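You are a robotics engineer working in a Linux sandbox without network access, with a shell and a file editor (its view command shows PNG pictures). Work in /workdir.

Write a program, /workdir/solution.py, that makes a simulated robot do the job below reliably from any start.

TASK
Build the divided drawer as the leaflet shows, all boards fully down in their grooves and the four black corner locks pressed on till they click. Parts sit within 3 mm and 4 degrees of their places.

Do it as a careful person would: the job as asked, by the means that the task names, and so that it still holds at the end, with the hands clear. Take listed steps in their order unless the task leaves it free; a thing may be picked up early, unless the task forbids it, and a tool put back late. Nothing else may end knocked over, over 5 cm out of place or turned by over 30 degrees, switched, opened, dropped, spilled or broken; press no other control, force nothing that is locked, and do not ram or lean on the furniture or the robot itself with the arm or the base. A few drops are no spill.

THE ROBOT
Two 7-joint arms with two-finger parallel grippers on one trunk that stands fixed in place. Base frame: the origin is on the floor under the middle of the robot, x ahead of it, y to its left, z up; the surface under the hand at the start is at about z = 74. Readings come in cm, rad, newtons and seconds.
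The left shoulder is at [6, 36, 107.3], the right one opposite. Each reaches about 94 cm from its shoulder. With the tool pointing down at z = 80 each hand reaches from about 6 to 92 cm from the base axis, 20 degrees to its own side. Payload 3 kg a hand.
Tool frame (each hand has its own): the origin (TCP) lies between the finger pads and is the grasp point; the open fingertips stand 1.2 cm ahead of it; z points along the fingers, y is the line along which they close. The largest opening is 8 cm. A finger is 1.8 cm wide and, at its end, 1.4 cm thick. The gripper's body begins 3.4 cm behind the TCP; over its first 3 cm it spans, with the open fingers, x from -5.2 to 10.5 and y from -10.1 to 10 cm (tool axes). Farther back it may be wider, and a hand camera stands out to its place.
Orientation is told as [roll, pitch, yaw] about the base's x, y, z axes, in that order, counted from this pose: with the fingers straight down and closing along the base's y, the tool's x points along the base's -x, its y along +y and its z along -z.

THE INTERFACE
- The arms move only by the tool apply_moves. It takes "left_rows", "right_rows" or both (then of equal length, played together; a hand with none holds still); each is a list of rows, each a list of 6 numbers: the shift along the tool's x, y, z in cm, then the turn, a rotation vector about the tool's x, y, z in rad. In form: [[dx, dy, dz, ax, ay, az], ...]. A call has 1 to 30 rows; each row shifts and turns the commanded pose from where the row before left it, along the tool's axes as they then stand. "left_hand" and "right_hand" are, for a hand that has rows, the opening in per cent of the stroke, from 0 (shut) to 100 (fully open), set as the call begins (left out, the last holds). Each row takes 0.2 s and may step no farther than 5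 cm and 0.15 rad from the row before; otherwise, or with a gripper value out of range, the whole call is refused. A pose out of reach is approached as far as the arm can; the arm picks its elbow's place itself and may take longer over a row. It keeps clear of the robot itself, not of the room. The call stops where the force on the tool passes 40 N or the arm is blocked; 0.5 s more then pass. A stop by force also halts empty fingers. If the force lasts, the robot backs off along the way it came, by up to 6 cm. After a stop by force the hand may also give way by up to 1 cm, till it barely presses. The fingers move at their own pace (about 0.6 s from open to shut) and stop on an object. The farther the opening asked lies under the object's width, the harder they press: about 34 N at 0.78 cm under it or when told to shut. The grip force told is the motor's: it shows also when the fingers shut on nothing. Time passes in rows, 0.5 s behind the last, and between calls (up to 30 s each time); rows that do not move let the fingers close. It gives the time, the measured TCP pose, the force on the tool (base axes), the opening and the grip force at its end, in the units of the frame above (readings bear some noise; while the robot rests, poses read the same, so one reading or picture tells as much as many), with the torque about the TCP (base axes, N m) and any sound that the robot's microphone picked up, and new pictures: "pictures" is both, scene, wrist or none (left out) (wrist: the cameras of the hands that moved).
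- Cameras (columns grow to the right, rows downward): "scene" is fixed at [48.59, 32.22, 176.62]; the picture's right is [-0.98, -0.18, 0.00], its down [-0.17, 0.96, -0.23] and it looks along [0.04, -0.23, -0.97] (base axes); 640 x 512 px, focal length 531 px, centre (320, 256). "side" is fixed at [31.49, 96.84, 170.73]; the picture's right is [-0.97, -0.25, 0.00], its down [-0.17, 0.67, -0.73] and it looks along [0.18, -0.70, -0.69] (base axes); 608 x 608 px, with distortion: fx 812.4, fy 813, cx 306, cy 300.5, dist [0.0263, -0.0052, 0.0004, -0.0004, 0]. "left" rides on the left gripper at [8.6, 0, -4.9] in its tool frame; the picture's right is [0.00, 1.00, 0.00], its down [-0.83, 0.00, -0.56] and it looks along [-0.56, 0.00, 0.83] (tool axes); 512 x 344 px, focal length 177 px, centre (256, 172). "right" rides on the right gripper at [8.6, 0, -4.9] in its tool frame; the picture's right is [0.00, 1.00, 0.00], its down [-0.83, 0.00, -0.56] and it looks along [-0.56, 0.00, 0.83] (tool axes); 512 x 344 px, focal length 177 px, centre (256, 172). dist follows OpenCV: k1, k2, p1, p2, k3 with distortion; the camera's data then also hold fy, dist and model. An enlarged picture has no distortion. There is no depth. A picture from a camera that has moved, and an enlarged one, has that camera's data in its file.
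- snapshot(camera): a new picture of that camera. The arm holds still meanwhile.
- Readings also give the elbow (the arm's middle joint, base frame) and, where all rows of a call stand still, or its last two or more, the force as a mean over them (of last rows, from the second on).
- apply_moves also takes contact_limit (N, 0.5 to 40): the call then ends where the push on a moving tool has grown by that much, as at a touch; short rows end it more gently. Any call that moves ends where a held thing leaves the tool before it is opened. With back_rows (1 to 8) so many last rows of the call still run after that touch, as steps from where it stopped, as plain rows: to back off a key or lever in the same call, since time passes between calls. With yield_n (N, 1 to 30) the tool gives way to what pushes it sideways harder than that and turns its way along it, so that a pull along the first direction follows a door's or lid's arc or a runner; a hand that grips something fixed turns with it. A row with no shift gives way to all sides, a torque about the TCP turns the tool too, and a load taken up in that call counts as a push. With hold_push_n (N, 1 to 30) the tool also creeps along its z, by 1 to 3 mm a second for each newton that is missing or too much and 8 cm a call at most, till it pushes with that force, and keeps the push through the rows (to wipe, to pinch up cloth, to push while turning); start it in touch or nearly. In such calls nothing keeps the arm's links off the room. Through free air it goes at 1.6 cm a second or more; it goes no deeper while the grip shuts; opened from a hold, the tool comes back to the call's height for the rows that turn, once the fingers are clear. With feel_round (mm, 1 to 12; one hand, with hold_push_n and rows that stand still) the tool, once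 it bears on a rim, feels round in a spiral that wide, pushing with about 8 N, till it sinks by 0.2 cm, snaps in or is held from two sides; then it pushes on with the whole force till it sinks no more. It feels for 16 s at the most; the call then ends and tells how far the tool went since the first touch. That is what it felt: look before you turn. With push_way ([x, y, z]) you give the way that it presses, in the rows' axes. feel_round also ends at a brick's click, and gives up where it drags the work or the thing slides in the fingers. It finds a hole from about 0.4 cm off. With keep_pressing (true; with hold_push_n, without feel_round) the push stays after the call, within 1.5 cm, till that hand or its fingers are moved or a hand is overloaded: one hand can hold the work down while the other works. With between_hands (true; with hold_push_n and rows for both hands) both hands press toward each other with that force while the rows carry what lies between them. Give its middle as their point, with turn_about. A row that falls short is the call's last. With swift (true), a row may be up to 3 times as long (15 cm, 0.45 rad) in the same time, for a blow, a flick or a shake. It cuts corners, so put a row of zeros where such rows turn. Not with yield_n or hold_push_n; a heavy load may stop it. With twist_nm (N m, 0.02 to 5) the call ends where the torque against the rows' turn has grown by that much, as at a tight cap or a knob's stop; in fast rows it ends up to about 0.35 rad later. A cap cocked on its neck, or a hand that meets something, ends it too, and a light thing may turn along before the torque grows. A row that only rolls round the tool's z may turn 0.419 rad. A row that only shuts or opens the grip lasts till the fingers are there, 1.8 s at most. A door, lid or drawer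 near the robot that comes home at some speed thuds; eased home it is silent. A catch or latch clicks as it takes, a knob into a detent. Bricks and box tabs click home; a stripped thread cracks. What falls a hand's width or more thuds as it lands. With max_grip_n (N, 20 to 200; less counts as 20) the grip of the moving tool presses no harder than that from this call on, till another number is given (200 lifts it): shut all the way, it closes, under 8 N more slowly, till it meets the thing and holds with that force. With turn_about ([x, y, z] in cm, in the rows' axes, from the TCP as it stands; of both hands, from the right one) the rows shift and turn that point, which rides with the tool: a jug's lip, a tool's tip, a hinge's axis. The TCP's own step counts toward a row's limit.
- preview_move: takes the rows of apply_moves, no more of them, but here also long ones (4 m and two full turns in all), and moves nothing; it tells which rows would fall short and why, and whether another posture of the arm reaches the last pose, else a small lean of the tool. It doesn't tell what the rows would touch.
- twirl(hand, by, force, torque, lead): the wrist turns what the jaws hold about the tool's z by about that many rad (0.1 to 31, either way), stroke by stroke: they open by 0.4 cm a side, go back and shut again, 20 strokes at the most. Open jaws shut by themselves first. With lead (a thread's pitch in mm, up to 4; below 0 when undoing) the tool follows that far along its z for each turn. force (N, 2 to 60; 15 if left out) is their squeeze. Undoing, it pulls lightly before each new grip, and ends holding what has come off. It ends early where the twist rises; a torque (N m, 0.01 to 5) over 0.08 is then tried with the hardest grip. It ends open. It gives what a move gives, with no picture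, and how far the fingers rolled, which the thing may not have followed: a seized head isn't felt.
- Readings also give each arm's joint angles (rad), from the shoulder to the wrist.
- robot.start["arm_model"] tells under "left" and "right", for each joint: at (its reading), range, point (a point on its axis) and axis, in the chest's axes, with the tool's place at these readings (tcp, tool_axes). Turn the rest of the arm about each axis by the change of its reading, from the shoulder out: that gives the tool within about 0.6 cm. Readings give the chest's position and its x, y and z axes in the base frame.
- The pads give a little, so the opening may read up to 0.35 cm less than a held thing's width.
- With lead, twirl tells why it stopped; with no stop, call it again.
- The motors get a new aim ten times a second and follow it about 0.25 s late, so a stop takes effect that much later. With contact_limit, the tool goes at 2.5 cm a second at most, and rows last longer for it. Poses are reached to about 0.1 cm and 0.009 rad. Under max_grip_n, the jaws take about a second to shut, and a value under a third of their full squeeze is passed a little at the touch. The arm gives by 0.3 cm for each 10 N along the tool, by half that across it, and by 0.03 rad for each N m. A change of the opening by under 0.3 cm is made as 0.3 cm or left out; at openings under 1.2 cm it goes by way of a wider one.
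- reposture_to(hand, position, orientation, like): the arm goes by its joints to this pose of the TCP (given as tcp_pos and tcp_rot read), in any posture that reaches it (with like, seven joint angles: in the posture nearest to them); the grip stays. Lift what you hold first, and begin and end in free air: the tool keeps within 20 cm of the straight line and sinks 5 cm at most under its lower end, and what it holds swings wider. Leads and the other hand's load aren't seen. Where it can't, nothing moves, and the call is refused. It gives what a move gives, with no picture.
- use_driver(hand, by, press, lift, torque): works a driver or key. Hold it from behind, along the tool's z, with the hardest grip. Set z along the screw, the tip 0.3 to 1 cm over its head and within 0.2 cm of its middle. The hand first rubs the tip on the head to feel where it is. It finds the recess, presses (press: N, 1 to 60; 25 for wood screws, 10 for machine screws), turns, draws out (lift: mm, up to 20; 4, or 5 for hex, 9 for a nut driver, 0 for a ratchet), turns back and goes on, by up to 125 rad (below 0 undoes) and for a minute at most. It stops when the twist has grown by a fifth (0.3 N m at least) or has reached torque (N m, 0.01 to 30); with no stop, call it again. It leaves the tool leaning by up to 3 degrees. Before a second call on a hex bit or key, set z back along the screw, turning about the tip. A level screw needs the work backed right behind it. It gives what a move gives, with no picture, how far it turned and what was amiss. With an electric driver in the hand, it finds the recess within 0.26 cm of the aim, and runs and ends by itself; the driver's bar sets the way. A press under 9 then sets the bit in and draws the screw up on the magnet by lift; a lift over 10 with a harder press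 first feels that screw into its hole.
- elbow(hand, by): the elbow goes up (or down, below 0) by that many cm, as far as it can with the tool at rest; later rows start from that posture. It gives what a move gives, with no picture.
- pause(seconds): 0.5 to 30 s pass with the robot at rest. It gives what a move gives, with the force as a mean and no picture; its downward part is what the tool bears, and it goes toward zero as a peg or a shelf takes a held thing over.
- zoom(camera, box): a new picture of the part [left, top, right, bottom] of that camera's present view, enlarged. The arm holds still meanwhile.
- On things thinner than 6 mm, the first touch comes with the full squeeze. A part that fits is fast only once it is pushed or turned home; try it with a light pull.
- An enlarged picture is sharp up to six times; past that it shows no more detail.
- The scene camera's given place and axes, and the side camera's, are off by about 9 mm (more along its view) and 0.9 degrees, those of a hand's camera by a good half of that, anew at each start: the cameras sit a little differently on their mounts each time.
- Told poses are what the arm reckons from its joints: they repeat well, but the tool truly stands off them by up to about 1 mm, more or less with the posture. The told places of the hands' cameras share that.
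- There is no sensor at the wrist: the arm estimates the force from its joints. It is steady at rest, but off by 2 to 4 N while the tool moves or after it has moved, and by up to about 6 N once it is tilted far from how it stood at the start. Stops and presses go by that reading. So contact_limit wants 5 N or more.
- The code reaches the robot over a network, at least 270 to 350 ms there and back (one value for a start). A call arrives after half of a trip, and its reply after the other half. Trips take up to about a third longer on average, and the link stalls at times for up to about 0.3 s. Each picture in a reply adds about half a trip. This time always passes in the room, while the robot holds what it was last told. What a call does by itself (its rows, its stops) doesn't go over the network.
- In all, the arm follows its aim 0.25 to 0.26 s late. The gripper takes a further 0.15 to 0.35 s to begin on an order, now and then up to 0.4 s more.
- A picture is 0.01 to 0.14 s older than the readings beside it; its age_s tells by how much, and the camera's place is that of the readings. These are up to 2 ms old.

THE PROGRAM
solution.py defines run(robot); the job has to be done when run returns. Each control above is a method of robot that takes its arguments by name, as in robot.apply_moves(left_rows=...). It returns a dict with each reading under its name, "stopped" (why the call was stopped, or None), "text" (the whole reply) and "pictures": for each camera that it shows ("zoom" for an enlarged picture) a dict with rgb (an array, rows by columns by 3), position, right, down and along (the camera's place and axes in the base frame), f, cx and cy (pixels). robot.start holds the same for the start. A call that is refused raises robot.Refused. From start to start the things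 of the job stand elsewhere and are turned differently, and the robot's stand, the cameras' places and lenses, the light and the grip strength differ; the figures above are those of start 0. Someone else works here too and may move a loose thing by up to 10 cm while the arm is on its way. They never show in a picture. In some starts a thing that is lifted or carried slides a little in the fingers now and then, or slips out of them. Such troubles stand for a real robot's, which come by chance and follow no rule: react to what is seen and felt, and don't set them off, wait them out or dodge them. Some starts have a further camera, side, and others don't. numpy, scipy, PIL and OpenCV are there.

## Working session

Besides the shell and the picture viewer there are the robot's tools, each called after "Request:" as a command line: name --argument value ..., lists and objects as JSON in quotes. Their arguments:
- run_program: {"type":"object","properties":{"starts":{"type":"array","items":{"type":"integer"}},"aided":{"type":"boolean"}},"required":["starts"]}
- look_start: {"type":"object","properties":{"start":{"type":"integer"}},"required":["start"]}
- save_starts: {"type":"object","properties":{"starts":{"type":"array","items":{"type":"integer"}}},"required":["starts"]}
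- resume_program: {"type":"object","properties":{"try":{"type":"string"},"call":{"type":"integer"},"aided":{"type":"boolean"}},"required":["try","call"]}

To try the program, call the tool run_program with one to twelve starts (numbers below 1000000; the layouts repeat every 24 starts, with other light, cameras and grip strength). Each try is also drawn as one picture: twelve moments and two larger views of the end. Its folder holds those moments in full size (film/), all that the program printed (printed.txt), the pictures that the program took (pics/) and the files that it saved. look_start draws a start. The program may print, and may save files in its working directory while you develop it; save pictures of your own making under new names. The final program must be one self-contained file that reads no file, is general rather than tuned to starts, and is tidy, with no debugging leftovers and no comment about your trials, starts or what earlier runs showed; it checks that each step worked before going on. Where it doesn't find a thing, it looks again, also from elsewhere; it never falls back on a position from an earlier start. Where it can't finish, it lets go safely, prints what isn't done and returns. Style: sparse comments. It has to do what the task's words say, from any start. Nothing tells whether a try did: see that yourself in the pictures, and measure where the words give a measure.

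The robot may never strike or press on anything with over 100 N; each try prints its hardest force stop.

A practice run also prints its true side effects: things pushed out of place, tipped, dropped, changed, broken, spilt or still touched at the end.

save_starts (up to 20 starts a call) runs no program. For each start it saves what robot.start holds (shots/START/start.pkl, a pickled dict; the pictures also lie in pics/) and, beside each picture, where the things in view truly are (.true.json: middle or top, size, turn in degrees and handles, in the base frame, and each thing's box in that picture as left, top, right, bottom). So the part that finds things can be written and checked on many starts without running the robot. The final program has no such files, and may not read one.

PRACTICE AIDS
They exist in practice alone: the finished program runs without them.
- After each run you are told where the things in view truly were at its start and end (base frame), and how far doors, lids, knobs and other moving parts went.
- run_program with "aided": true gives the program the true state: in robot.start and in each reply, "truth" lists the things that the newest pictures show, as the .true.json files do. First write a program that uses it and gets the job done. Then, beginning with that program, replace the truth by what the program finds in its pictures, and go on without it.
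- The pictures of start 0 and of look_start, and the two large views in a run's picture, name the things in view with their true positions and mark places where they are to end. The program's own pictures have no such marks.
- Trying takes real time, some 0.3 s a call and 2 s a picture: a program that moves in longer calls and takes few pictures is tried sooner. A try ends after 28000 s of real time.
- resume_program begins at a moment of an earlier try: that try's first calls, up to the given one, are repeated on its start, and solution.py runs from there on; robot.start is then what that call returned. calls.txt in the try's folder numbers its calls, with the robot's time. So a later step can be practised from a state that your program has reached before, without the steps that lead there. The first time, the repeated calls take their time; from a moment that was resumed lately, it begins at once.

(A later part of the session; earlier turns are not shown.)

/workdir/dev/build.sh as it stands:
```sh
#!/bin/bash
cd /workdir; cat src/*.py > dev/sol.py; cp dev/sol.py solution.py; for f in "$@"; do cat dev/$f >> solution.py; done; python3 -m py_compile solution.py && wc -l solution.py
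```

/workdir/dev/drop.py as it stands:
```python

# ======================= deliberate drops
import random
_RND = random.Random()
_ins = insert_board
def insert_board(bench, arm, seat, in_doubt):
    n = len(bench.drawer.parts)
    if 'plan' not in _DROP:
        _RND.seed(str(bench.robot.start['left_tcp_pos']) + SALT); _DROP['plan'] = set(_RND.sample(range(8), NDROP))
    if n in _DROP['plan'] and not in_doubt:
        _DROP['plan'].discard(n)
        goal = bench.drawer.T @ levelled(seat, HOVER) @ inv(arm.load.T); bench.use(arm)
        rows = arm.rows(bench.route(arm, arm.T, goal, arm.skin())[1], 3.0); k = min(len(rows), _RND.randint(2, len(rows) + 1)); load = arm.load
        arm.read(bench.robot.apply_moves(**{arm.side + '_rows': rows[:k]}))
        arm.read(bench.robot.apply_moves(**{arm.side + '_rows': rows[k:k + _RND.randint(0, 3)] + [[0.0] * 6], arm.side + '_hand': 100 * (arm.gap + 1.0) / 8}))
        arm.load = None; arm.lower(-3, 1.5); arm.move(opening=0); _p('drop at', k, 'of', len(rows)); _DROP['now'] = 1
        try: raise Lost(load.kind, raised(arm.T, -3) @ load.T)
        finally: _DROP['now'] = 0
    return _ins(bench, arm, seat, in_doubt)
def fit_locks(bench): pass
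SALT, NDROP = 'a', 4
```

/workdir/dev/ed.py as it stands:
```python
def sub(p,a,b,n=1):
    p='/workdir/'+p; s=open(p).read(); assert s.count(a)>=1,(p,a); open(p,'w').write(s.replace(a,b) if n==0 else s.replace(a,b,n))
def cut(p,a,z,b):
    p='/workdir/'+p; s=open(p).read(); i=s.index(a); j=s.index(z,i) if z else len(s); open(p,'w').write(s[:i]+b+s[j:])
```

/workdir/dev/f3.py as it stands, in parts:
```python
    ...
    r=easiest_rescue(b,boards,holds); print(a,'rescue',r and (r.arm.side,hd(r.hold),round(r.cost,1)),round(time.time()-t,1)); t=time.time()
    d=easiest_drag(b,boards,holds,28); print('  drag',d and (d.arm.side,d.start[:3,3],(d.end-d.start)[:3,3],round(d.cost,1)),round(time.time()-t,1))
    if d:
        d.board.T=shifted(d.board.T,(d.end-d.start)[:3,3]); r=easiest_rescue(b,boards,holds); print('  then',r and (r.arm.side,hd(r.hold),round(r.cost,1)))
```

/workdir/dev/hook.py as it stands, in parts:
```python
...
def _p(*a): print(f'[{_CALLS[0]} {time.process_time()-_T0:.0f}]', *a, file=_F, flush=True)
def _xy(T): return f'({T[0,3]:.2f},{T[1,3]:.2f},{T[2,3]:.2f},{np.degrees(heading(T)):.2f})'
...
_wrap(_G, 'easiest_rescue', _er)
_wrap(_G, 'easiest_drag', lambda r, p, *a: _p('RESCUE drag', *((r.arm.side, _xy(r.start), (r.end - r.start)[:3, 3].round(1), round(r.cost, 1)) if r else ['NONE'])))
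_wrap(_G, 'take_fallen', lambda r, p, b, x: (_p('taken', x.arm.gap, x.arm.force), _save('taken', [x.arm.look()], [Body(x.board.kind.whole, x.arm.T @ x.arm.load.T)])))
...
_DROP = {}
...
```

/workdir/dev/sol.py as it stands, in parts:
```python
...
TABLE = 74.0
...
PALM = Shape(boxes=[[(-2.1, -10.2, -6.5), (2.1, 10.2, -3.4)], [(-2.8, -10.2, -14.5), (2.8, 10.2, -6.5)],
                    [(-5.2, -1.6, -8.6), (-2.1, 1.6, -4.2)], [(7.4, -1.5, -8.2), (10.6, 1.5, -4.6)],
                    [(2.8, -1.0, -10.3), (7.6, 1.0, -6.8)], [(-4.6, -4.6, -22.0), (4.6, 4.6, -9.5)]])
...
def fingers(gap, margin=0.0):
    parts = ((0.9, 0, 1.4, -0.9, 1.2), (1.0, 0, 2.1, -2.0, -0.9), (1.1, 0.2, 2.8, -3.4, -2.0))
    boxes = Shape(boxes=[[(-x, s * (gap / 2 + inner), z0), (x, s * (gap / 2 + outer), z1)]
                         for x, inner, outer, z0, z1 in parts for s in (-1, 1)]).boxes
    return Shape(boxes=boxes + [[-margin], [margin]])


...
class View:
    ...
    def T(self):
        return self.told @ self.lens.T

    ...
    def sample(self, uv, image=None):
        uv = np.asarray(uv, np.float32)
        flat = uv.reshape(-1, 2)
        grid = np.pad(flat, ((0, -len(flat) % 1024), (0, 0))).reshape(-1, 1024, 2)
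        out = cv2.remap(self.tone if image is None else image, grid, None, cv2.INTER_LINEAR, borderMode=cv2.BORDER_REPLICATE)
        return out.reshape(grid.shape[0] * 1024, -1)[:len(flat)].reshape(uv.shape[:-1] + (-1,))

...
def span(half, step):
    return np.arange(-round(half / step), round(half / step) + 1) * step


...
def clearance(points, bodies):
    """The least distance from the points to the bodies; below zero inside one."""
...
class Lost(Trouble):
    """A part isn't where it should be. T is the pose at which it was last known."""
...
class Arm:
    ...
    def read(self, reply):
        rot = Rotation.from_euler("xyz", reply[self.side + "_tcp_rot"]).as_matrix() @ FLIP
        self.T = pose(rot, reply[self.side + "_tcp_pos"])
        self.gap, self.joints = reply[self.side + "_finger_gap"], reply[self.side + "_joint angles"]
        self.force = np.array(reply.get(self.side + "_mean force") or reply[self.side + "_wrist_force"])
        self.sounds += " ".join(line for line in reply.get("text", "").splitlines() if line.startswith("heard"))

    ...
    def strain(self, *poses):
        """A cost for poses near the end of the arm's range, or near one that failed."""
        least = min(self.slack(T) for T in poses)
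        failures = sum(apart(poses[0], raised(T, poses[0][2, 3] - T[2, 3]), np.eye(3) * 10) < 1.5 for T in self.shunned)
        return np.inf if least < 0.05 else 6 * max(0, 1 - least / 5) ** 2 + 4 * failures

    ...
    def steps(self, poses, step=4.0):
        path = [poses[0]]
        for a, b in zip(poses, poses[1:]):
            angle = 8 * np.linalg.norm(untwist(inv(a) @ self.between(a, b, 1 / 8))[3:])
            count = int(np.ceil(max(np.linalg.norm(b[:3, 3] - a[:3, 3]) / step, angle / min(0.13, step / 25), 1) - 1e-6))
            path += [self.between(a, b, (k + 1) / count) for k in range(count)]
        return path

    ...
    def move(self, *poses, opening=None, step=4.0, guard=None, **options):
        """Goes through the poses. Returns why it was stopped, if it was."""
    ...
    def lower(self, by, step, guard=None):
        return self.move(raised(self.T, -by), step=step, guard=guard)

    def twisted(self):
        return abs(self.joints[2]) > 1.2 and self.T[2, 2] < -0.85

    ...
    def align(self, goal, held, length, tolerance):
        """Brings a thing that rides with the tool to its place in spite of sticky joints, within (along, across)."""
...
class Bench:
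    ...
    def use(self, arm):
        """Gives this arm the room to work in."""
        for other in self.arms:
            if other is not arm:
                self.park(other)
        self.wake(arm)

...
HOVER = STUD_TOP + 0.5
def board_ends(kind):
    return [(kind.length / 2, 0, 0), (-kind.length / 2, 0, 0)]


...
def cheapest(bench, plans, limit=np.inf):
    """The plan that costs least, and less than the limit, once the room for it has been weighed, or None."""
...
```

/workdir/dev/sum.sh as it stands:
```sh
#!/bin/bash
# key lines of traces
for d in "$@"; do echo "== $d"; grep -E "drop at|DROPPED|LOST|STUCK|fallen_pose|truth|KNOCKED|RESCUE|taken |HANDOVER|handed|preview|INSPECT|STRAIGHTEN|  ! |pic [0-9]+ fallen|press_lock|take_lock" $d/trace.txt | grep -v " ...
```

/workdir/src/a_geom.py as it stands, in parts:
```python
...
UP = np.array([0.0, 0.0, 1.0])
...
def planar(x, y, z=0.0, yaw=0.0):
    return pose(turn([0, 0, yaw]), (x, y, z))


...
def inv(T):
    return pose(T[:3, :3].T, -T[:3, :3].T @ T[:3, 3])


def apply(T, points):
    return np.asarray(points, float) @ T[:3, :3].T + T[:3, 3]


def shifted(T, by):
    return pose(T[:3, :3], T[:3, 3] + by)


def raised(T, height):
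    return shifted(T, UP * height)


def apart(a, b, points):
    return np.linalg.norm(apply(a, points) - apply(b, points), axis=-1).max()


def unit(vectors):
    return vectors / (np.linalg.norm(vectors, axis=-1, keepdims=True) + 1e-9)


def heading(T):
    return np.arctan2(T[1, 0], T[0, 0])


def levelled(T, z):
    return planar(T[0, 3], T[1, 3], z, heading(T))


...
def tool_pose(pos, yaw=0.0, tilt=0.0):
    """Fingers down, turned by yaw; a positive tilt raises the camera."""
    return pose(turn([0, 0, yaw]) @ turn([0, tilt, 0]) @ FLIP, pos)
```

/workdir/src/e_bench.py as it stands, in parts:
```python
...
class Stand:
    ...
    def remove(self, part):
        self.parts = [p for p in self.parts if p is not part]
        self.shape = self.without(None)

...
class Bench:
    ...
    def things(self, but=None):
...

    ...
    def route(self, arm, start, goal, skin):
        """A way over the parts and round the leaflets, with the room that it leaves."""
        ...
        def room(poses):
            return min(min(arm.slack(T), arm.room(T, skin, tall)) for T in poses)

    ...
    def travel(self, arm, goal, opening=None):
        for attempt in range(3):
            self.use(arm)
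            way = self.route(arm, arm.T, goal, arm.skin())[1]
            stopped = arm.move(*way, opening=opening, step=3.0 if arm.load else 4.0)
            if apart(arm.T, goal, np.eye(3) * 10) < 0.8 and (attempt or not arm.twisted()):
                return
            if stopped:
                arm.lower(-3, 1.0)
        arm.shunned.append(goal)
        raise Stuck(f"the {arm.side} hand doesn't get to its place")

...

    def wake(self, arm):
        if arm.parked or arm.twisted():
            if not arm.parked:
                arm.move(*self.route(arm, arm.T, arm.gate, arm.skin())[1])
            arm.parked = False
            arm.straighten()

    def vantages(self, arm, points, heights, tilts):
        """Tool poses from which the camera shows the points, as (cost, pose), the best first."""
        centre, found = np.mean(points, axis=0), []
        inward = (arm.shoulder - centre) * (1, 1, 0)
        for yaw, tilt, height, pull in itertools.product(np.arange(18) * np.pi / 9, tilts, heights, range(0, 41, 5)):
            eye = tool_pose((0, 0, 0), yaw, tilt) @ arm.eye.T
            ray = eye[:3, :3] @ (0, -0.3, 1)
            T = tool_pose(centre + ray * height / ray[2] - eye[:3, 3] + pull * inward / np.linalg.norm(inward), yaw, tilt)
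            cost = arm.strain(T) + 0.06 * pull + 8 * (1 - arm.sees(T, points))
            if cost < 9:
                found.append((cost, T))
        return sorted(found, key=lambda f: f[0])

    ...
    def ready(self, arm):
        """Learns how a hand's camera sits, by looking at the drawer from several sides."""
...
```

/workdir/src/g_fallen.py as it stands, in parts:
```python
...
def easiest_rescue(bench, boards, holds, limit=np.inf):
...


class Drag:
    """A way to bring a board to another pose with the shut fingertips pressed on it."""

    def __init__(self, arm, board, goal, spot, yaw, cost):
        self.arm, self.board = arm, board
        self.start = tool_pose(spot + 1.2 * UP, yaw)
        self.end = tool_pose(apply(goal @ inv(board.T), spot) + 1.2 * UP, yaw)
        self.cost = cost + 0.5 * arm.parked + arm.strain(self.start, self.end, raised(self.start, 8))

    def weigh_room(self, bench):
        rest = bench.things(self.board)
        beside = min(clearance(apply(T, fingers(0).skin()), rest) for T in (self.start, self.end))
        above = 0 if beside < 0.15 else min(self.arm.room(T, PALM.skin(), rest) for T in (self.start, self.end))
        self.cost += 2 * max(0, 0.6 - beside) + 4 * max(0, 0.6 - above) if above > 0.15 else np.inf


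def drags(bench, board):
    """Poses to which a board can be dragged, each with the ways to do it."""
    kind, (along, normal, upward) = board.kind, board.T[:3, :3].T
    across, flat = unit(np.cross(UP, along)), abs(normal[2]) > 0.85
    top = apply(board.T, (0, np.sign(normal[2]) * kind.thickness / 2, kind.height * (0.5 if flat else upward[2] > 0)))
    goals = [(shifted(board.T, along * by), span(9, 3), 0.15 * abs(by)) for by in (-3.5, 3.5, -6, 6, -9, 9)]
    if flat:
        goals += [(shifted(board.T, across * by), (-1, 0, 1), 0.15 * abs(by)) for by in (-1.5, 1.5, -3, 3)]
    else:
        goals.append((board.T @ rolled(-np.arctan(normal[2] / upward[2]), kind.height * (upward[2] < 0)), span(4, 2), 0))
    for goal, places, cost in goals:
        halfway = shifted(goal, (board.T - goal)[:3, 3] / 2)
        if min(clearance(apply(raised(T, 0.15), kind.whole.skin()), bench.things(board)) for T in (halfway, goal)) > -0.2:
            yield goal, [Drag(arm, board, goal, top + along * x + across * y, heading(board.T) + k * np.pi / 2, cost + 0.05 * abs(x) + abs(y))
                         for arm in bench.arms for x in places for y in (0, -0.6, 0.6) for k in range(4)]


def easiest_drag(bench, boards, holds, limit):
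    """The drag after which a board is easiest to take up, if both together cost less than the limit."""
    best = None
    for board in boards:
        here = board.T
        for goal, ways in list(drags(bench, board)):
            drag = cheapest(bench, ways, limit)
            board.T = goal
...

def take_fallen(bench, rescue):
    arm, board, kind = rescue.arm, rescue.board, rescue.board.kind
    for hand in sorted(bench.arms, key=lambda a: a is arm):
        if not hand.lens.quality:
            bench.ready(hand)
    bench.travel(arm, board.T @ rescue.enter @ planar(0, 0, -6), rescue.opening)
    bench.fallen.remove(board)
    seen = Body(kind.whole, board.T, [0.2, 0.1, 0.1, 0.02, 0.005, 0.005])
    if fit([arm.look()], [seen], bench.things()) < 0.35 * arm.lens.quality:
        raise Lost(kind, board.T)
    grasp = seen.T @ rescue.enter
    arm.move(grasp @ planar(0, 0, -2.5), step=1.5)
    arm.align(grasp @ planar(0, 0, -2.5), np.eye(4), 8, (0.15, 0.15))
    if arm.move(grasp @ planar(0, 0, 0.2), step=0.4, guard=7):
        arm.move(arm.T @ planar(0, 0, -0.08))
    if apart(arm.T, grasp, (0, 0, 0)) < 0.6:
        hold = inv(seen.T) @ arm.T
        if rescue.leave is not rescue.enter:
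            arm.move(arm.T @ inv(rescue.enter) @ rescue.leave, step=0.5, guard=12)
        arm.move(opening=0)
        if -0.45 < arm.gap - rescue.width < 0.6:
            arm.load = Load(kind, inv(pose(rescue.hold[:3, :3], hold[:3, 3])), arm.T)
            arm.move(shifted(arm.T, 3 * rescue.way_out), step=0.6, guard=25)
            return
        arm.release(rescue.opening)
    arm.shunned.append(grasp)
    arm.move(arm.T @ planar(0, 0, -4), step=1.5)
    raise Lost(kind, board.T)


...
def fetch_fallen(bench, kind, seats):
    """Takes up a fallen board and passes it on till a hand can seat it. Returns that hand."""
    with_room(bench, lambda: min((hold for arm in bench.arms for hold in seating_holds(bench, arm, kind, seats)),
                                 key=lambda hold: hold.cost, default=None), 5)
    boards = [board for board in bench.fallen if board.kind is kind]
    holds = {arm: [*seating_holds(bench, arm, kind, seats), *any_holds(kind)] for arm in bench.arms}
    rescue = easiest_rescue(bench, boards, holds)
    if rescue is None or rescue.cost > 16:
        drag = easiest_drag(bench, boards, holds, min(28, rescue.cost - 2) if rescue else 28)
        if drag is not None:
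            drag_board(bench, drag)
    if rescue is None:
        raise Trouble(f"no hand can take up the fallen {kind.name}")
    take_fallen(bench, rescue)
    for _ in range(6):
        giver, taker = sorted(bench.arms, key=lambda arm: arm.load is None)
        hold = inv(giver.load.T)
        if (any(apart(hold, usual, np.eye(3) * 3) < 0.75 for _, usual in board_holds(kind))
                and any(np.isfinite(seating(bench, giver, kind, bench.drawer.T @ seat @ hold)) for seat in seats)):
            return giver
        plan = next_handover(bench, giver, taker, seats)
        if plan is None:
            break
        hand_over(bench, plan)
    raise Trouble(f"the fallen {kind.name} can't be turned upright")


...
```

View /workdir/runs/024_start3/film.png

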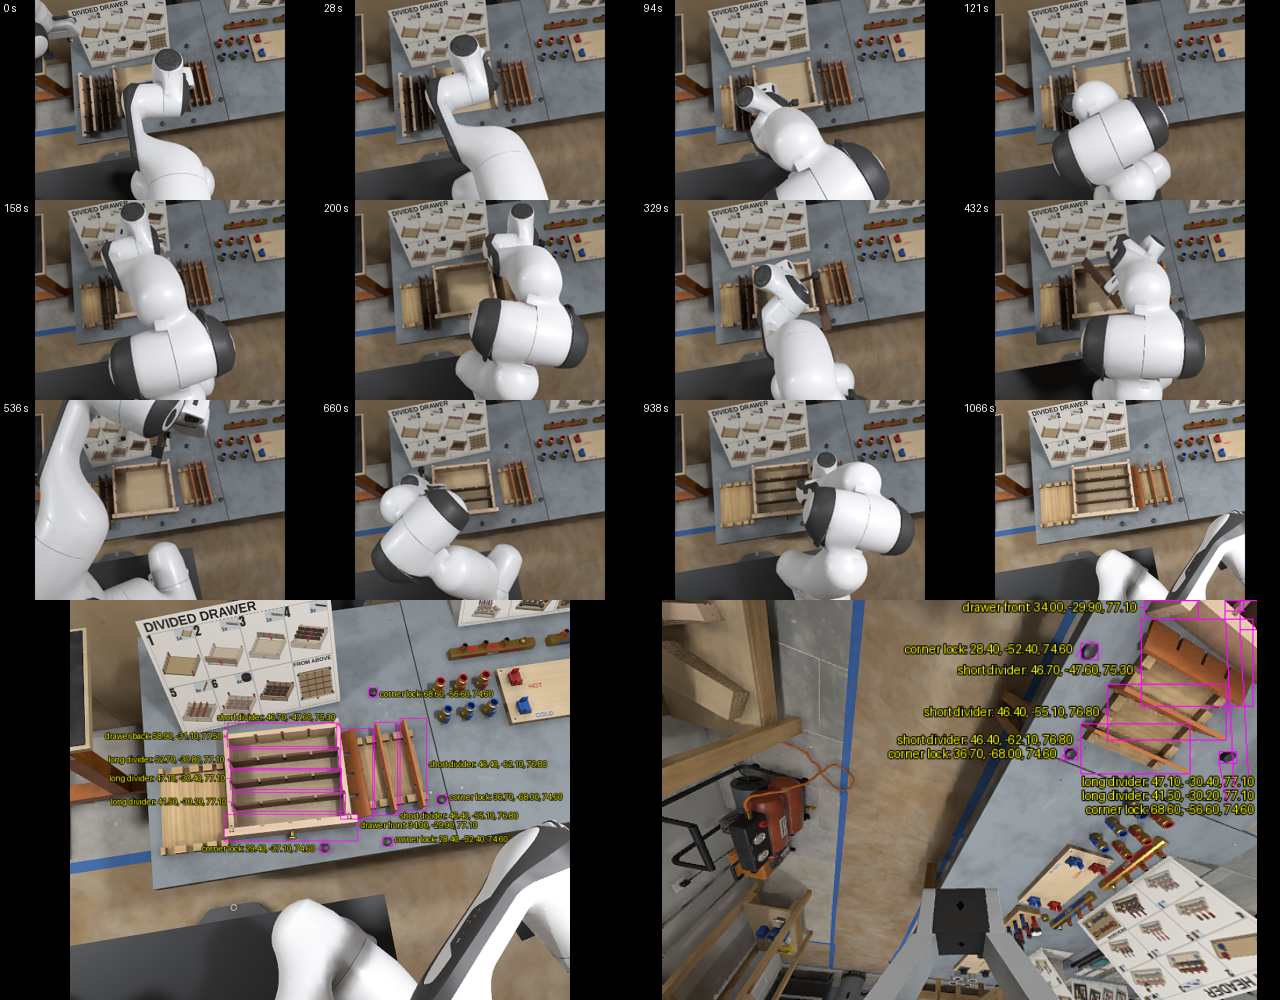

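```bash
cd /workdir; cat > /tmp/e.py <<'EOF'
exec(open('/workdir/dev/ed.py').read())
cut('src/g_fallen.py','class Drag:','def take_fallen(','''class Drag:
    """A way to shift a board with the shut fingertips, which press on its face or push at its end."""

    def __init__(self, cost, arm, board, spots, yaw, tilt, presses):
        self.arm, self.board, self.presses = arm, board, presses
        self.way = [tool_pose(spot, yaw, tilt) @ planar(0.9 * np.sign(tilt), 0, -1.2) for spot in spots]
        self.cost = cost + 2 * abs(tilt) + 0.5 * arm.parked + arm.strain(*self.way, raised(self.way[0], 8))

    def weigh_room(self, bench):
        rest, way = bench.things(self.board), self.arm.steps(self.way, 2.0)
        beside = clearance(np.concatenate([apply(T, fingers(0).skin()) for T in way]), rest)
        above = 0 if beside < 0.1 else min(self.arm.room(T, PALM.skin(), rest) for T in way[::2] + way[-1:])
        self.cost += 2 * max(0, 0.6 - beside) + 4 * max(0, 0.6 - above) if above > 0.1 else np.inf


def drags(bench, board):
    """Poses to which a board can be shifted, each with the ways to do it."""
    kind, (along, normal, upward) = board.kind, board.T[:3, :3].T
    across, flat = unit(np.cross(UP, along)), abs(normal[2]) > 0.94
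    middle, skin = apply(board.T, (0, 0, kind.height / 2)), apply(raised(board.T, 0.15), kind.whole.skin())
    hands = list(itertools.product(bench.arms, heading(board.T) + np.arange(4) * np.pi / 2, (0, 0.2, -0.2, 0.4, -0.4)))
    shifts = [(0, by) for by in (-3.5, 3.5, -6, 6, -9, 9)]
    if flat:
        shifts += [(by, 0) for by in (-1.5, 1.5, -3, 3)] + list(itertools.product((-1.5, 1.5), (-6, 6, -9, 9)))
    for aside, ahead in shifts:
        way = np.array([0 * along, across * aside, across * aside + along * ahead])
        passed = np.concatenate([skin + way[1] + along * ahead * share for share in (0.3, 0.6, 1)])
        if clearance(passed, [t for t in bench.things(board) if t not in bench.holders]) < -0.2:
            continue
        cost = 0.15 * (abs(aside) + abs(ahead)) + 3 * (clearance(passed, bench.holders) < -0.2)
        spots = [(cost + 1 + 0.1 * abs(x) + abs(y), middle + UP * kind.thickness / 2 + along * x + across * y + way, True)
                 for x in ((-1, 0, 1) if aside else span(9, 3)) for y in (0, -0.8, 0.8) if flat]
        for y, sunk in itertools.product(span(kind.height / 2 - 0.4, 0.9), (0.8, 0)) if not aside else ():
            end = middle + upward * y - np.sign(ahead) * along * (kind.length / 2 + 1.9)
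            end[2] = max(TABLE + 0.15, end[2] - kind.thickness / 2 - sunk)
            spots.append((cost + 0.4 * abs(y) + 0.5 * (not sunk), [end, end + along * (ahead + 0.5 * np.sign(ahead))], False))
        yield shifted(board.T, way[2]), [Drag(extra, arm, board, path, yaw, tilt, presses)
                                         for extra, path, presses in spots for arm, yaw, tilt in hands]


def easiest_drag(bench, boards, holds, limit):
    """The drag after which a board is easiest to take up or, failing that, has an end freest; within a limit of cost."""
    best = None
    for board in boards:
        here = board.T
        for goal, ways in list(drags(bench, board)):
            drag = cheapest(bench, ways, min(limit, 12))
            if drag is None:
                continue
            board.T = goal
            rescue = easiest_rescue(bench, [board], holds, limit - drag.cost)
            board.T = here
            ends = raised(goal, board.kind.height / 2 * goal[2, 2] - goal[2, 3] + TABLE + 5)
            free = max(clearance(apply(ends, [end]), bench.things(board)) for end in board_ends(board.kind))
            cost = drag.cost + (rescue.cost if rescue else 50 - 2 * free)
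            if cost < limit:
                best, limit = drag, cost
    return best


def drag_board(bench, drag):
    arm, board, start = drag.arm, drag.board, drag.way[0]
    bench.ready(arm)
    bench.travel(arm, raised(start, 3), 0)
    arm.align(raised(start, 3), np.eye(4), 0, (0.15, 0.15))
    touches = arm.lower(arm.T[2, 3] - start[2, 3] + 0.5 * drag.presses, 0.4, guard=6)
    if arm.T[2, 3] < start[2, 3] + 0.4:
        if touches:
            arm.lower(0.12 if drag.presses else -0.25, 0.25)
        arm.move(*(shifted(arm.T, (T - start)[:3, 3]) for T in drag.way[1:]), step=0.4, guard=16)
    arm.shunned.append(start)
    bench.fallen.remove(board)
    raise Lost(board.kind, shifted(board.T, (arm.T - start)[:3, 3] * (1, 1, 0)))


''')
sub('src/g_fallen.py','min(28, rescue.cost - 2) if rescue else 28)','rescue.cost - 2 if rescue else np.inf)')
sub('src/g_fallen.py','''            ends = raised(goal, board.kind.height / 2 * goal[2, 2] - goal[2, 3] + TABLE + 5)
            free = max(clearance(apply(ends, [end]), bench.things(board)) for end in board_ends(board.kind))
''','''            ends = apply(levelled(goal, TABLE + 5), board_ends(board.kind))
            free = max(clearance([end], bench.things(board)) for end in ends)
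''')
sub('dev/hook.py',"_xy(r.start), (r.end - r.start)[:3, 3].round(1),","_xy(r.way[0]), 'press' if r.presses else 'push', (r.way[-1] - r.way[0])[:3, 3].round(1),")
sub('dev/f3.py',"d.start[:3,3],(d.end-d.start)[:3,3],","d.presses,d.way[0][:3,3],d.way[0][:3,2],(d.way[-1]-d.way[0])[:3,3],")
sub('dev/f3.py',"(d.end-d.start)[:3,3]); r","(d.way[-1]-d.way[0])[:3,3]); r")
sub('dev/f3.py',"holds,28)","holds,r.cost-2 if r else np.inf)")
sub('src/e_bench.py','''            if apart(arm.T, goal, np.eye(3) * 10) < 0.8 and (attempt or not arm.twisted()):
                return
            if stopped:
                arm.lower(-3, 1.0)
''','''            if apart(arm.T, goal, np.eye(3) * 10) < 0.8 and (attempt or arm.load or not arm.twisted()):
                return
            if stopped:
                arm.lower(-3, 1.0)
            elif arm.load and arm.twisted():
                self.straighten(arm)
''')
cut('src/e_bench.py','    def wake(self, arm):','    def vantages(','''    def wake(self, arm):
        if arm.parked or arm.twisted() and not arm.load:
            self.straighten(arm)

    def straighten(self, arm):
        if not arm.parked:
            arm.move(*self.route(arm, arm.T, arm.gate, arm.skin())[1])
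        arm.parked = False
        arm.straighten()

''')
EOF
python3 /tmp/e.py; dev/build.sh hook.py drop.py; timeout 550 python3 dev/f3.py 024_start12:255 024_start3:328 024_start3:91 024_start3:107 023_start2:55 023_start2:120
```

```text
2409 solution.py
024_start12:255 rescue None 6.8
  drag ('right', True, array([ 69.92 , -12.717,  76.146]), array([-0.003,  0.389, -0.921]), array([-8.987, -1.577,  0.01 ]), np.float64(7.7)) 41.8
  then ('left', 'hold [-9.  -1.   2.3] z [ 0.  1. -0.]', np.float64(14.1))
024_start3:328 rescue None 6.3
  drag ('right', False, array([ 59.478, -47.625,  76.641]), array([-0.001,  0.199, -0.98 ]), array([-9.5  , -0.054,  0.033]), np.float64(3.4)) 28.1
  then ('right', 'hold [-6.   0.   4.7] z [ 0.  0. -1.]', np.float64(15.5))
024_start3:91 rescue ('right', 'hold [-12.   -0.    0.6] z [0.25 0.   0.97]', np.float64(22.6)) 5.9
  drag None 15.0
024_start3:107 rescue ('right', 'hold [-7.5 -0.   0.6] z [0. 0. 1.]', np.float64(21.3)) 4.5
  drag None 6.1
023_start2:55 rescue ('left', 'hold [10.5 -1.3  2.7] z [-0.25  0.97 -0.  ]', np.float64(18.6)) 4.0
  drag ('left', True, array([52.273, 29.128, 78.328]), array([ 0.,  0., -1.]), array([-0.111,  1.496,  0.   ]), np.float64(1.7)) 5.5
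  then ('left', 'hold [ 6.  -0.2  2.7] z [ 0.  1. -0.]', np.float64(9.5))
023_start2:120 rescue None 10.8
  drag ('right', False, array([37.208, 24.422, 77.692]), array([ 0.,  0., -1.]), array([ 9.5  ,  0.093, -0.01 ]), np.float64(2.3)) 22.6
  then ('left', 'hold [ 6.  -0.   3.1] z [-0.25  0.   -0.97]', np.float64(10.4))
```

```bash
cd /workdir; cat > dev/drop.py <<'EOF'

# ======================= deliberate drops
import random
_RND = random.Random()
_ins = insert_board
def insert_board(bench, arm, seat, in_doubt):
    n = len(bench.drawer.parts)
    if 'plan' not in _DROP:
        _RND.seed(str(bench.robot.start['left_tcp_pos']) + SALT); _DROP['plan'] = set(_RND.sample(AMONG, NDROP))
    if n in _DROP['plan'] and not in_doubt:
        _DROP['plan'].discard(n)
        goal = bench.drawer.T @ levelled(seat, HOVER) @ inv(arm.load.T); bench.use(arm)
        way = bench.route(arm, arm.T, goal, arm.skin())[1]; load = arm.load
        rows = arm.rows(way, 3.0); k = min(len(rows), _RND.randint(2, len(rows) + 1)); more = _RND.randint(0, 3)
        if MODE == 'gap':
            rows = arm.rows(way, 1.0); ys = [abs((inv(bench.drawer.T) @ T @ load.T)[1, 3]) for T in arm.steps([arm.T, *way], 1.0)]
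            lim = _RND.uniform(15, 19.5); k = max(6, next(i for i, y in enumerate(ys) if y < lim)); more = 0
        for i in range(0, k, 30): arm.read(bench.robot.apply_moves(**{arm.side + '_rows': rows[i:min(k, i + 30)]}))
        arm.read(bench.robot.apply_moves(**{arm.side + '_rows': rows[k:k + more] + [[0.0] * 6], arm.side + '_hand': 100 * (arm.gap + 1.0) / 8}))
        arm.load = None; arm.lower(-3, 1.5); arm.move(opening=0); _p('drop at', k, 'of', len(rows)); _DROP['now'] = 1
        try: raise Lost(load.kind, raised(arm.T, -3) @ load.T)
        finally: _DROP['now'] = 0
    return _ins(bench, arm, seat, in_doubt)
def fit_locks(bench): pass
SALT, NDROP, MODE, AMONG = 'b', 4, 'gap', [0, 1, 2, 3, 4, 5, 6, 7]
EOF
dev/build.sh hook.py drop.py
```

```text
2413 solution.py
```

Request:
run_program --starts '[3,12,6,9]' --aided true

```text
start 3: the program ran to its end; ended at 1083 s after 403 calls; force stops 0; side effects: none; picture: runs/025_start3/film.png
truly, at the start (base frame, cm): drawer front middle [44.0, -0.3, 77.6], turned -180.0 degrees; drawer back middle [44.0, -5.9, 77.2], turned -180.0 degrees; long divider middle [44.0, -9.6, 76.8], turned 0.0 degrees; long divider middle [44.0, -13.0, 76.8], turned 0.0 degrees; long divider middle [46.5, -51.4, 76.8], turned 0.0 degrees; short divider middle [46.5, -54.9, 76.8], turned 0.0 degrees; short divider middle [46.5, -58.4, 76.8], turned 0.0 degrees; short divider middle [46.5, -61.9, 76.8], turned 0.0 degrees; corner lock middle [28.4, -52.4, 74.6], turned 29.0 degrees; corner lock middle [36.7, -68.0, 74.6], turned -113.0 degrees; corner lock middle [29.4, -37.1, 74.6], turned -32.0 degrees; corner lock middle [68.6, -56.6, 74.6], turned 15.0 degrees; drawer base middle [48.3, -31.4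, 77.4], turned -90.0 degrees; narrow board holder middle [46.5, -56.6, 74.9], turned -90.0 degrees; drawer leaflet middle [75.3, -25.9, 87.3], turned -85.0 degrees; wide board holder middle [44.0, -7.1, 74.9], turned -90.0 degrees
truly, at the end (base frame, cm): drawer front middle [34.3, -31.1, 77.1], turned -91.0 degrees; drawer back middle [59.3, -31.2, 77.5], turned -90.0 degrees; long divider middle [53.1, -31.2, 77.1], turned -90.0 degrees; long divider middle [47.5, -31.1, 77.1], turned 90.0 degrees; long divider middle [41.9, -31.1, 77.1], turned 90.0 degrees; short divider middle [47.6, -24.5, 77.1], turned 0.0 degrees; short divider middle [47.5, -37.7, 77.1], turned 0.0 degrees; short divider middle [47.5, -31.1, 77.1], turned 0.0 degrees; corner lock middle [30.9, -60.9, 74.6], turned 22.0 degrees; corner lock middle [36.7, -68.0, 74.6], turned -113.0 degrees; corner lock middle [29.4, -37.1, 74.6], turned -32.0 degrees; corner lock middle [68.6, -56.6, 74.6], turned 15.0 degrees
truly, parts that move: jack crank turns from 0 (shut) to 5400 (open) degrees: -0 at the start, -0 to -0 on the way, -0 at the end

start 12: the program ran to its end; ended at 991 s after 390 calls; force stops 0; side effects: none; picture: runs/025_start12/film.png
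truly, at the start (base frame, cm): drawer front middle [73.2, 35.9, 77.6], turned 178.0 degrees; drawer back middle [73.0, 30.2, 77.2], turned 178.0 degrees; long divider middle [72.9, 26.5, 76.8], turned -2.0 degrees; long divider middle [72.8, 23.1, 76.8], turned -2.0 degrees; long divider middle [69.3, -18.5, 76.8], turned 6.0 degrees; short divider middle [69.7, -22.0, 76.8], turned 6.0 degrees; short divider middle [70.1, -25.5, 76.8], turned 6.0 degrees; short divider middle [70.5, -29.0, 76.8], turned 6.0 degrees; corner lock middle [56.7, -4.2, 74.6], turned -129.0 degrees; corner lock middle [54.2, -24.6, 74.6], turned -76.0 degrees; corner lock middle [55.1, -10.5, 74.6], turned -130.0 degrees; corner lock middle [87.6, -28.9, 74.6], turned 125.0 degrees; narrow board holder middle [69.9, -23.8, 74.9], turned -84.0 degrees; wide board holder middle [73.0, 29.0, 74.9], turned -92.0 degrees; blue valve middle [83.0, -38.5, 76.7], turned -90.0 degrees; blue valve middle [83.0, -44.5, 76.7], turned -90.0 degrees
truly, at the end (base frame, cm): drawer front middle [59.3, 3.7, 77.1], turned -89.0 degrees; drawer back middle [84.2, 4.3, 77.5], turned -89.0 degrees; long divider middle [72.3, 4.0, 77.1], turned -89.0 degrees; long divider middle [66.7, 3.9, 77.1], turned -89.0 degrees; long divider middle [77.9, 4.2, 77.1], turned 91.0 degrees; short divider middle [72.5, -2.5, 77.1], turned 1.0 degrees; short divider middle [72.3, 4.0, 77.1], turned -179.0 degrees; short divider middle [72.2, 10.6, 77.1], turned 1.0 degrees; corner lock middle [54.4, -4.2, 74.6], turned -127.0 degrees; corner lock middle [54.2, -24.6, 74.6], turned -76.0 degrees; corner lock middle [54.4, -10.6, 74.6], turned -127.0 degrees; corner lock middle [87.6, -28.9, 74.6], turned 125.0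 degrees

start 6: the program ran to its end; ended at 253 s after 97 calls; force stops 0; side effects: wj back on the floor; picture: runs/025_start6/film.png
truly, at the start (base frame, cm): drawer front middle [49.3, 0.7, 77.6], turned -177.0 degrees; drawer back middle [49.6, -4.9, 77.2], turned -177.0 degrees; long divider middle [49.8, -8.6, 76.8], turned 3.0 degrees; long divider middle [50.0, -12.0, 76.8], turned 3.0 degrees; long divider middle [47.4, -51.0, 76.8], turned -2.0 degrees; short divider middle [47.3, -54.5, 76.8], turned -2.0 degrees; short divider middle [47.2, -58.0, 76.8], turned -2.0 degrees; short divider middle [47.1, -61.5, 76.8], turned -2.0 degrees; corner lock middle [30.2, -40.3, 74.6], turned -29.0 degrees; corner lock middle [35.4, -67.2, 74.6], turned -49.0 degrees; corner lock middle [31.9, -55.6, 74.6], turned -50.0 degrees; corner lock middle [63.6, -65.6, 74.6], turned -161.0 degrees; wide board holder middle [49.7, -6.1, 74.9], turned -87.0 degrees; narrow board holder middle [47.2, -56.2, 74.9], turned -92.0 degrees; drawer base middle [48.3, -31.4, 77.4], turned -90.0 degrees; blue valve middle [58.0, -73.5, 76.7], turned -90.0 degrees
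truly, at the end (base frame, cm): drawer front middle [34.4, -31.4, 77.1], turned -90.0 degrees; drawer back middle [45.2, 48.6, 0.6], turned 112.0 degrees; long divider middle [49.7, -8.2, 76.7], turned 3.0 degrees; long divider middle [49.9, -12.0, 76.8], turned 3.0 degrees; long divider middle [47.4, -51.0, 76.8], turned -2.0 degrees; short divider middle [47.3, -54.5, 76.8], turned -2.0 degrees; short divider middle [47.2, -58.0, 76.8], turned -2.0 degrees; short divider middle [47.1, -61.5, 76.8], turned -2.0 degrees; corner lock middle [30.2, -40.3, 74.6], turned -29.0 degrees; corner lock middle [35.4, -67.2, 74.6], turned -49.0 degrees; corner lock middle [31.9, -55.6, 74.6], turned -50.0 degrees; corner lock middle [63.6, -65.6, 74.6], turned -161.0 degrees
truly, parts that move: jack crank turns from 0 (shut) to 5400 (open) degrees: -0 at the start, -0 to -0 on the way, -0 at the end
Not done: the back isn't to be seen. Parts not fitted: {'back': 1, 'long divider': 3, 'short divider': 3, 'corner lock': 4}

start 9: the program ran to its end; ended at 861 s after 406 calls; force stops 0; side effects: none; picture: runs/025_start9/film.png
truly, at the start (base frame, cm): drawer front middle [50.0, 0.0, 77.6], turned -180.0 degrees; drawer back middle [50.0, -5.6, 77.2], turned -180.0 degrees; long divider middle [50.0, -9.3, 76.8], turned 0.0 degrees; long divider middle [50.0, -12.7, 76.8], turned 0.0 degrees; long divider middle [47.2, -50.4, 76.8], turned -5.0 degrees; short divider middle [46.8, -53.9, 76.8], turned -5.0 degrees; short divider middle [46.5, -57.4, 76.8], turned -5.0 degrees; short divider middle [46.2, -60.9, 76.8], turned -5.0 degrees; corner lock middle [30.5, -57.9, 74.6], turned -129.0 degrees; corner lock middle [40.3, -66.8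, 74.6], turned -87.0 degrees; corner lock middle [65.7, -47.3, 74.6], turned 14.0 degrees; corner lock middle [54.0, -67.0, 74.6], turned 105.0 degrees; wide board holder middle [50.0, -6.8, 74.9], turned -90.0 degrees; narrow board holder middle [46.7, -55.6, 74.9], turned -95.0 degrees; drawer base middle [48.2, -31.4, 77.4], turned -90.0 degrees; blue valve middle [58.0, -73.5, 76.7], turned -90.0 degrees
truly, at the end (base frame, cm): drawer front middle [34.5, -31.4, 77.1], turned -90.0 degrees; drawer back middle [59.4, -31.3, 77.5], turned -90.0 degrees; long divider middle [53.2, -31.3, 77.1], turned 90.0 degrees; long divider middle [47.6, -31.4, 77.1], turned -90.0 degrees; long divider middle [42.0, -31.4, 77.1], turned -90.0 degrees; short divider middle [47.5, -24.7, 77.1], turned 0.0 degrees; short divider middle [47.6, -37.9, 77.1], turned 0.0 degrees; short divider middle [47.5, -31.4, 77.1], turned 0.0 degrees; corner lock middle [30.5, -57.9, 74.6], turned -129.0 degrees; corner lock middle [40.3, -66.8, 74.6], turned -87.0 degrees; corner lock middle [65.7, -47.3, 74.6], turned 14.0 degrees; corner lock middle [54.0, -67.0, 74.6], turned 105.0 degrees
truly, parts that move: jack crank turns from 0 (shut) to 5400 (open) degrees: -0 at the start, -0 to -0 on the way, -0 at the end
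```

```bash
cd /workdir; dev/sum.sh runs/025_start6 | grep -v -E "pic |INSPECT" | cut -c1-200;  for s in 3 12 9; do dev/sum.sh runs/025_start$s | grep -v -E "pic |truth|INSPECT|STRAIGHTEN|REFUSED|HANDOVER" | cut -c1-120; done
```

```text
== runs/025_start6
65 ! apply_moves None ['heard: thud, thud'] {'right_wrist_force': [-0.6, -0.9, -0.3]}
65 DROPPED back (54.05,-13.60,82.61,34.09) run build
74 KNOCKED long divider [-0.104 -0.2 0.017 -0.302 -0.001 -0. ]
74 fallen_pose 4 score -24.8 [ 48.7 -10.9 76.9] yaw 3 tilt 14 pitch 0 last [ 54.1 -13.6 82.6]
74 truth drawer back [45.2, 48.6, 0.6] yaw 112.0 tilt 90 ERR 96.83
94 KNOCKED long divider [-0.118 -0.203 -0.006 -0.305 -0. 0. ]
94 fallen_pose 8 score -8.8 [66.7 6.2 76.5] yaw 5 tilt 75 pitch -6 last [ 54.1 -13.6 82.6]
94 truth drawer back [45.2, 48.6, 0.6] yaw 112.0 tilt 90 ERR 89.53
97 KNOCKED long divider [-0.119 -0.195 -0.005 -0.304 -0. -0. ]
97 fallen_pose 9 score 3.7 [57.4 7.4 75.2] yaw -1 tilt 78 pitch 1 last [ 54.1 -13.6 82.6]
97 truth drawer back [45.2, 48.6, 0.6] yaw 112.0 tilt 90 ERR 86.11
== runs/025_start3
83 DROPPED long divider (43.93,-14.58,82.54,-8.66) run build
92 fallen_pose 4 score 46.7 [ 44.2 -13.6 76.1] yaw -4 tilt 88 pitch 0 last [ 43.9 -14.6 82.5]
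92 RESCUE NONE
92 RESCUE left hold [-12. 0.1 2.3] z [ 0.25 0.97 -0. ] tool z [ 0.25 0.01 -0.97] lean False open 6.4 cost 13.1
92 RESCUE drag right (44.16,-13.61,77.59,-93.70) press [-9. 0.6 0. ] 2.3
96 LOST long divider (35.09,-15.34,76.02,-3.70) build fetch_fallen
105 fallen_pose 4 score 48.8 [ 36.8 -13.1 76. ] yaw -3 tilt 90 pitch -5 last [ 35.1 -15.3 76. ]
105 RESCUE right hold [-9. 0.1 2.3] z [ 0. 1. -0.] tool z [-0.09 0.01 -1. ] lean False open 6.4 cost 10.5
127 taken 4.6 [-0.52 0.16 -0.94]
139 handed True gaps 7.1 0.6 moved [ 0.107 -0.098 -0.029 0.006 0.014 0.004] 
192 DROPPED short divider (46.88,-48.54,82.52,-0.17) run build
201 fallen_pose 4 score 36.9 [ 47.6 -48.5 75.7] yaw 0 tilt 46 pitch 0 last [ 46.9 -48.5 82.5]
201 RESCUE NONE
201 RESCUE right hold [-10.5 0. 4.7] z [ 0.25 0. -0.97] tool z [ 0.24 0.47 -0.85] lean 1.4 open 2.4 cost 17.8
201 RESCUE drag right (60.96,-49.15,77.91,90.20) push [-9.5 -0. 0. ] 3.0
204 LOST short divider (37.86,-46.91,74.05,0.20) build fetch_fallen
213 fallen_pose 4 score 39.7 [ 38.4 -48.6 75.5] yaw 1 tilt 50 pitch 0 last [ 37.9 -46.9 74. ]
213 RESCUE right hold [-7.5 0. 3.1] z [ 0. 0. -1.] tool z [-0. 0.32 -0.95] lean 1.7 open 2.4 cost 14.8
221 taken 0.6 [-0.52 -1.25 -1.9 ]
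233 handed True gaps 3.09 0.6 moved [ 0.031 -0.035 -0.049 0.001 0.003 0.001] 
245 handed True gaps 3.09 0.6 moved [-0.173 0.038 -0.056 -0.019 0.002 -0.001] 
279 DROPPED short divider (46.62,-49.92,82.52,0.63) run build
288 fallen_pose 4 score 57.8 [ 46.1 -49.9 78.1] yaw 0 tilt 1 pitch 0 last [ 46.6 -49.9 82.5]
288 RESCUE right hold [-3.3 0. 3.1] z [-0.32 0. -0.95] tool z [-0.33 -0.02 -0.95] lean 0.0 open 2.4 cost 0.3
295 taken 0.6 [ 0.17 -1.2 -0.21]
325 DROPPED short divider (46.56,-47.09,82.49,0.31) run build
334 fallen_pose 4 score 42.7 [ 46.6 -47. 76.3] yaw 0 tilt 2 pitch 0 last [ 46.6 -47.1 82.5]
334 RESCUE NONE
334 RESCUE right hold [-10.5 0. 3.1] z [ 0. 0. -1.] tool z [-0. 0.32 -0.95] lean 0.9 open 2.4 cost 12.9
334 RESCUE drag right (60.02,-46.95,78.15,-89.55) push [-9.5 -0.1 0. ] 2.6
337 LOST short divider (37.06,-47.00,73.96,0.45) build fetch_fallen
346 fallen_pose 4 score 47.8 [ 37.5 -47.1 76.3] yaw 1 tilt 1 pitch 0 last [ 37.1 -47. 74. ]
346 RESCUE right hold [-6. 0. 4.] z [-0.25 0. -0.97] tool z [-0.25 0.02 -0.97] lean 0.0 open 2.4 cost 10.8
357 taken 0.6 [-0.41 -0.87 -1.65]
369 handed True gaps 3.09 0.6 moved [-0.051 -0.178 0.028 -0.014 -0. 0.002] 
381 handed True gaps 3.09 0.6 moved [ 0.067 0.056 0.007 0.002 -0.004 -0.003] 
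== runs/025_start12
34 LOST front (60.58,3.50,74.10,89.95) build g
43 fallen_pose 4 score 74.3 [59.4 3.5 77.2] yaw 90 tilt 0 pitch 0 last [60.6 3.5 74.1]
62 DROPPED back (75.31,18.50,82.55,36.23) run build
72 fallen_pose 4 score 89.6 [75.3 18.9 82.9] yaw 34 tilt 8 pitch -4 last [75.3 18.5 82.5]
72 RESCUE left hold [3.3 0. 3.9] z [-0.32 0. -0.95] tool z [-0.11 -0.54 -0.84] lean 1.2 open 3.0 cost 4.6
93 taken 1.2 [-0.57 -0.76 -1.52]
130 LOST long divider (72.82,23.04,74.50,-1.65) run build
140 KNOCKED long divider [ 0.1 -0.187 0.056 -0.321 0.001 0. ]
140 fallen_pose 4 score 63.9 [72.8 23.7 76.7] yaw -2 tilt 17 pitch 0 last [72.8 23. 74.5]
140 RESCUE left hold [-4.7 0. 3.6] z [-0.2 0. -0.98] tool z [-0.2 0. -0.98] lean 1.1 open 1.9 cost 3.2
151 taken 0.6 [ 0.56 -2.03 -2.82]
171 RESCUE left hold [-4.7 0. 3.1] z [-0.32 0. -0.95] tool z [-0.33 -0.29 -0.9 ] lean 0.0 open 2.4 cost 3.5
178 taken 0.6 [ 2. -2.3 -2.38]
212 DROPPED long divider (69.31,-14.78,82.55,-7.59) run build
221 fallen_pose 4 score 55.4 [ 69.7 -15. 77.5] yaw -8 tilt 5 pitch 5 last [ 69.3 -14.8 82.6]
221 RESCUE right hold [-4.7 0. 3.1] z [-0.2 0. -0.98] tool z [-0.1 0.05 -0.99] lean 0.0 open 1.4 cost 3.8
228 taken 0.6 [-1.42 1.28 -0.83]
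276 ! apply_moves None ['heard: thud'] {'right_wrist_force': [0.4, 0.1, 2.1]}
278 DROPPED short divider (69.36,-12.62,82.55,3.95) run build
287 fallen_pose 4 score 42.1 [ 69.4 -12.5 76.3] yaw 4 tilt 1 pitch 0 last [ 69.4 -12.6 82.6]
287 RESCUE NONE
287 RESCUE NONE
287 RESCUE drag right (56.03,-13.40,78.22,-86.23) push [ 9.5 0.6 -0. ] 2.4
290 LOST short divider (79.04,-11.86,74.01,3.77) build fetch_fallen
299 fallen_pose 4 score 46.5 [ 78.6 -11.7 76.3] yaw 4 tilt 1 pitch 0 last [ 79. -11.9 74. ]
299 RESCUE right hold [ 6. -0. 4.] z [ 0.25 -0. -0.97] tool z [ 0.25 0.03 -0.97] lean 0.0 open 2.4 cost 13.2
306 taken 0.6 [ 0.75 1.72 -1.14]
318 handed True gaps 3.1 0.52 moved [ 0.022 -0.066 0.024 0.001 0. 0.003] 
338 handed True gaps 3.02 0.6 moved [-0.198 -0.019 -0.845 -0.003 0.075 -0.006] 
== runs/025_start9
121 ! apply_moves stopped in row 3 (right hand): the held thing left the tool; the commanded pose is now the measured on
121 LOST back (59.38,-31.62,82.14,90.32) align g
135 fallen_pose 4 score 68.7 [ 59.3 -30.3 80.6] yaw 90 tilt 14 pitch 14 last [ 59.4 -31.6 82.1]
135 RESCUE right hold [-4.9 0. 3.9] z [-0.32 0. -0.95] tool z [ 0. -0.09 -1. ] lean 0.0 open 3.0 cost 0.0
157 taken 1.18 [-0.07 -0.94 -2.1 ]
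189 DROPPED long divider (47.25,-49.86,82.47,-3.06) run build
198 fallen_pose 4 score 60.3 [ 46.9 -49.5 77.5] yaw -2 tilt 15 pitch 5 last [ 47.2 -49.9 82.5]
198 RESCUE right hold [2.8 0. 3.1] z [-0.2 0. -0.98] tool z [-0.12 0.05 -0.99] lean 0.9 open 2.4 cost 2.5
205 taken 0.59 [-0.06 -0.01 -1.1 ]
236 DROPPED long divider (50.19,-16.30,82.48,20.63) run build
245 fallen_pose 4 score 49.8 [ 50.8 -13.2 76.8] yaw 0 tilt 18 pitch 0 last [ 50.2 -16.3 82.5]
245 RESCUE right hold [ 4.7 -0. 4. ] z [ 0.05 -0. -1. ] tool z [ 0.05 0.02 -1. ] lean 1.2 open 1.9 cost 6.9
253 taken 0.59 [-1.14 0.64 -0.87]
319 DROPPED short divider (46.68,-49.00,82.56,-2.54) run build
332 fallen_pose 4 score 54.1 [ 46.7 -49. 78.3] yaw -2 tilt 1 pitch 0 last [ 46.7 -49. 82.6]
332 RESCUE right hold [-3.3 0. 3.1] z [-0.32 0. -0.95] tool z [-0.33 0.01 -0.94] lean 0.0 open 1.4 cost 0.3
339 taken 0.59 [-0.99 -0.27 -1.21]
369 DROPPED short divider (46.88,-48.74,82.52,-4.09) run build
378 fallen_pose 4 score 53.2 [ 46.9 -48.7 78.3] yaw -4 tilt 1 pitch 0 last [ 46.9 -48.7 82.5]
378 RESCUE right hold [-3.3 0. 4. ] z [-0.2 0. -0.98] tool z [-0.2 0.02 -0.98] lean 0.0 open 1.4 cost 1.5
385 taken 0.59 [-0.09 -0.41 0.11]
```

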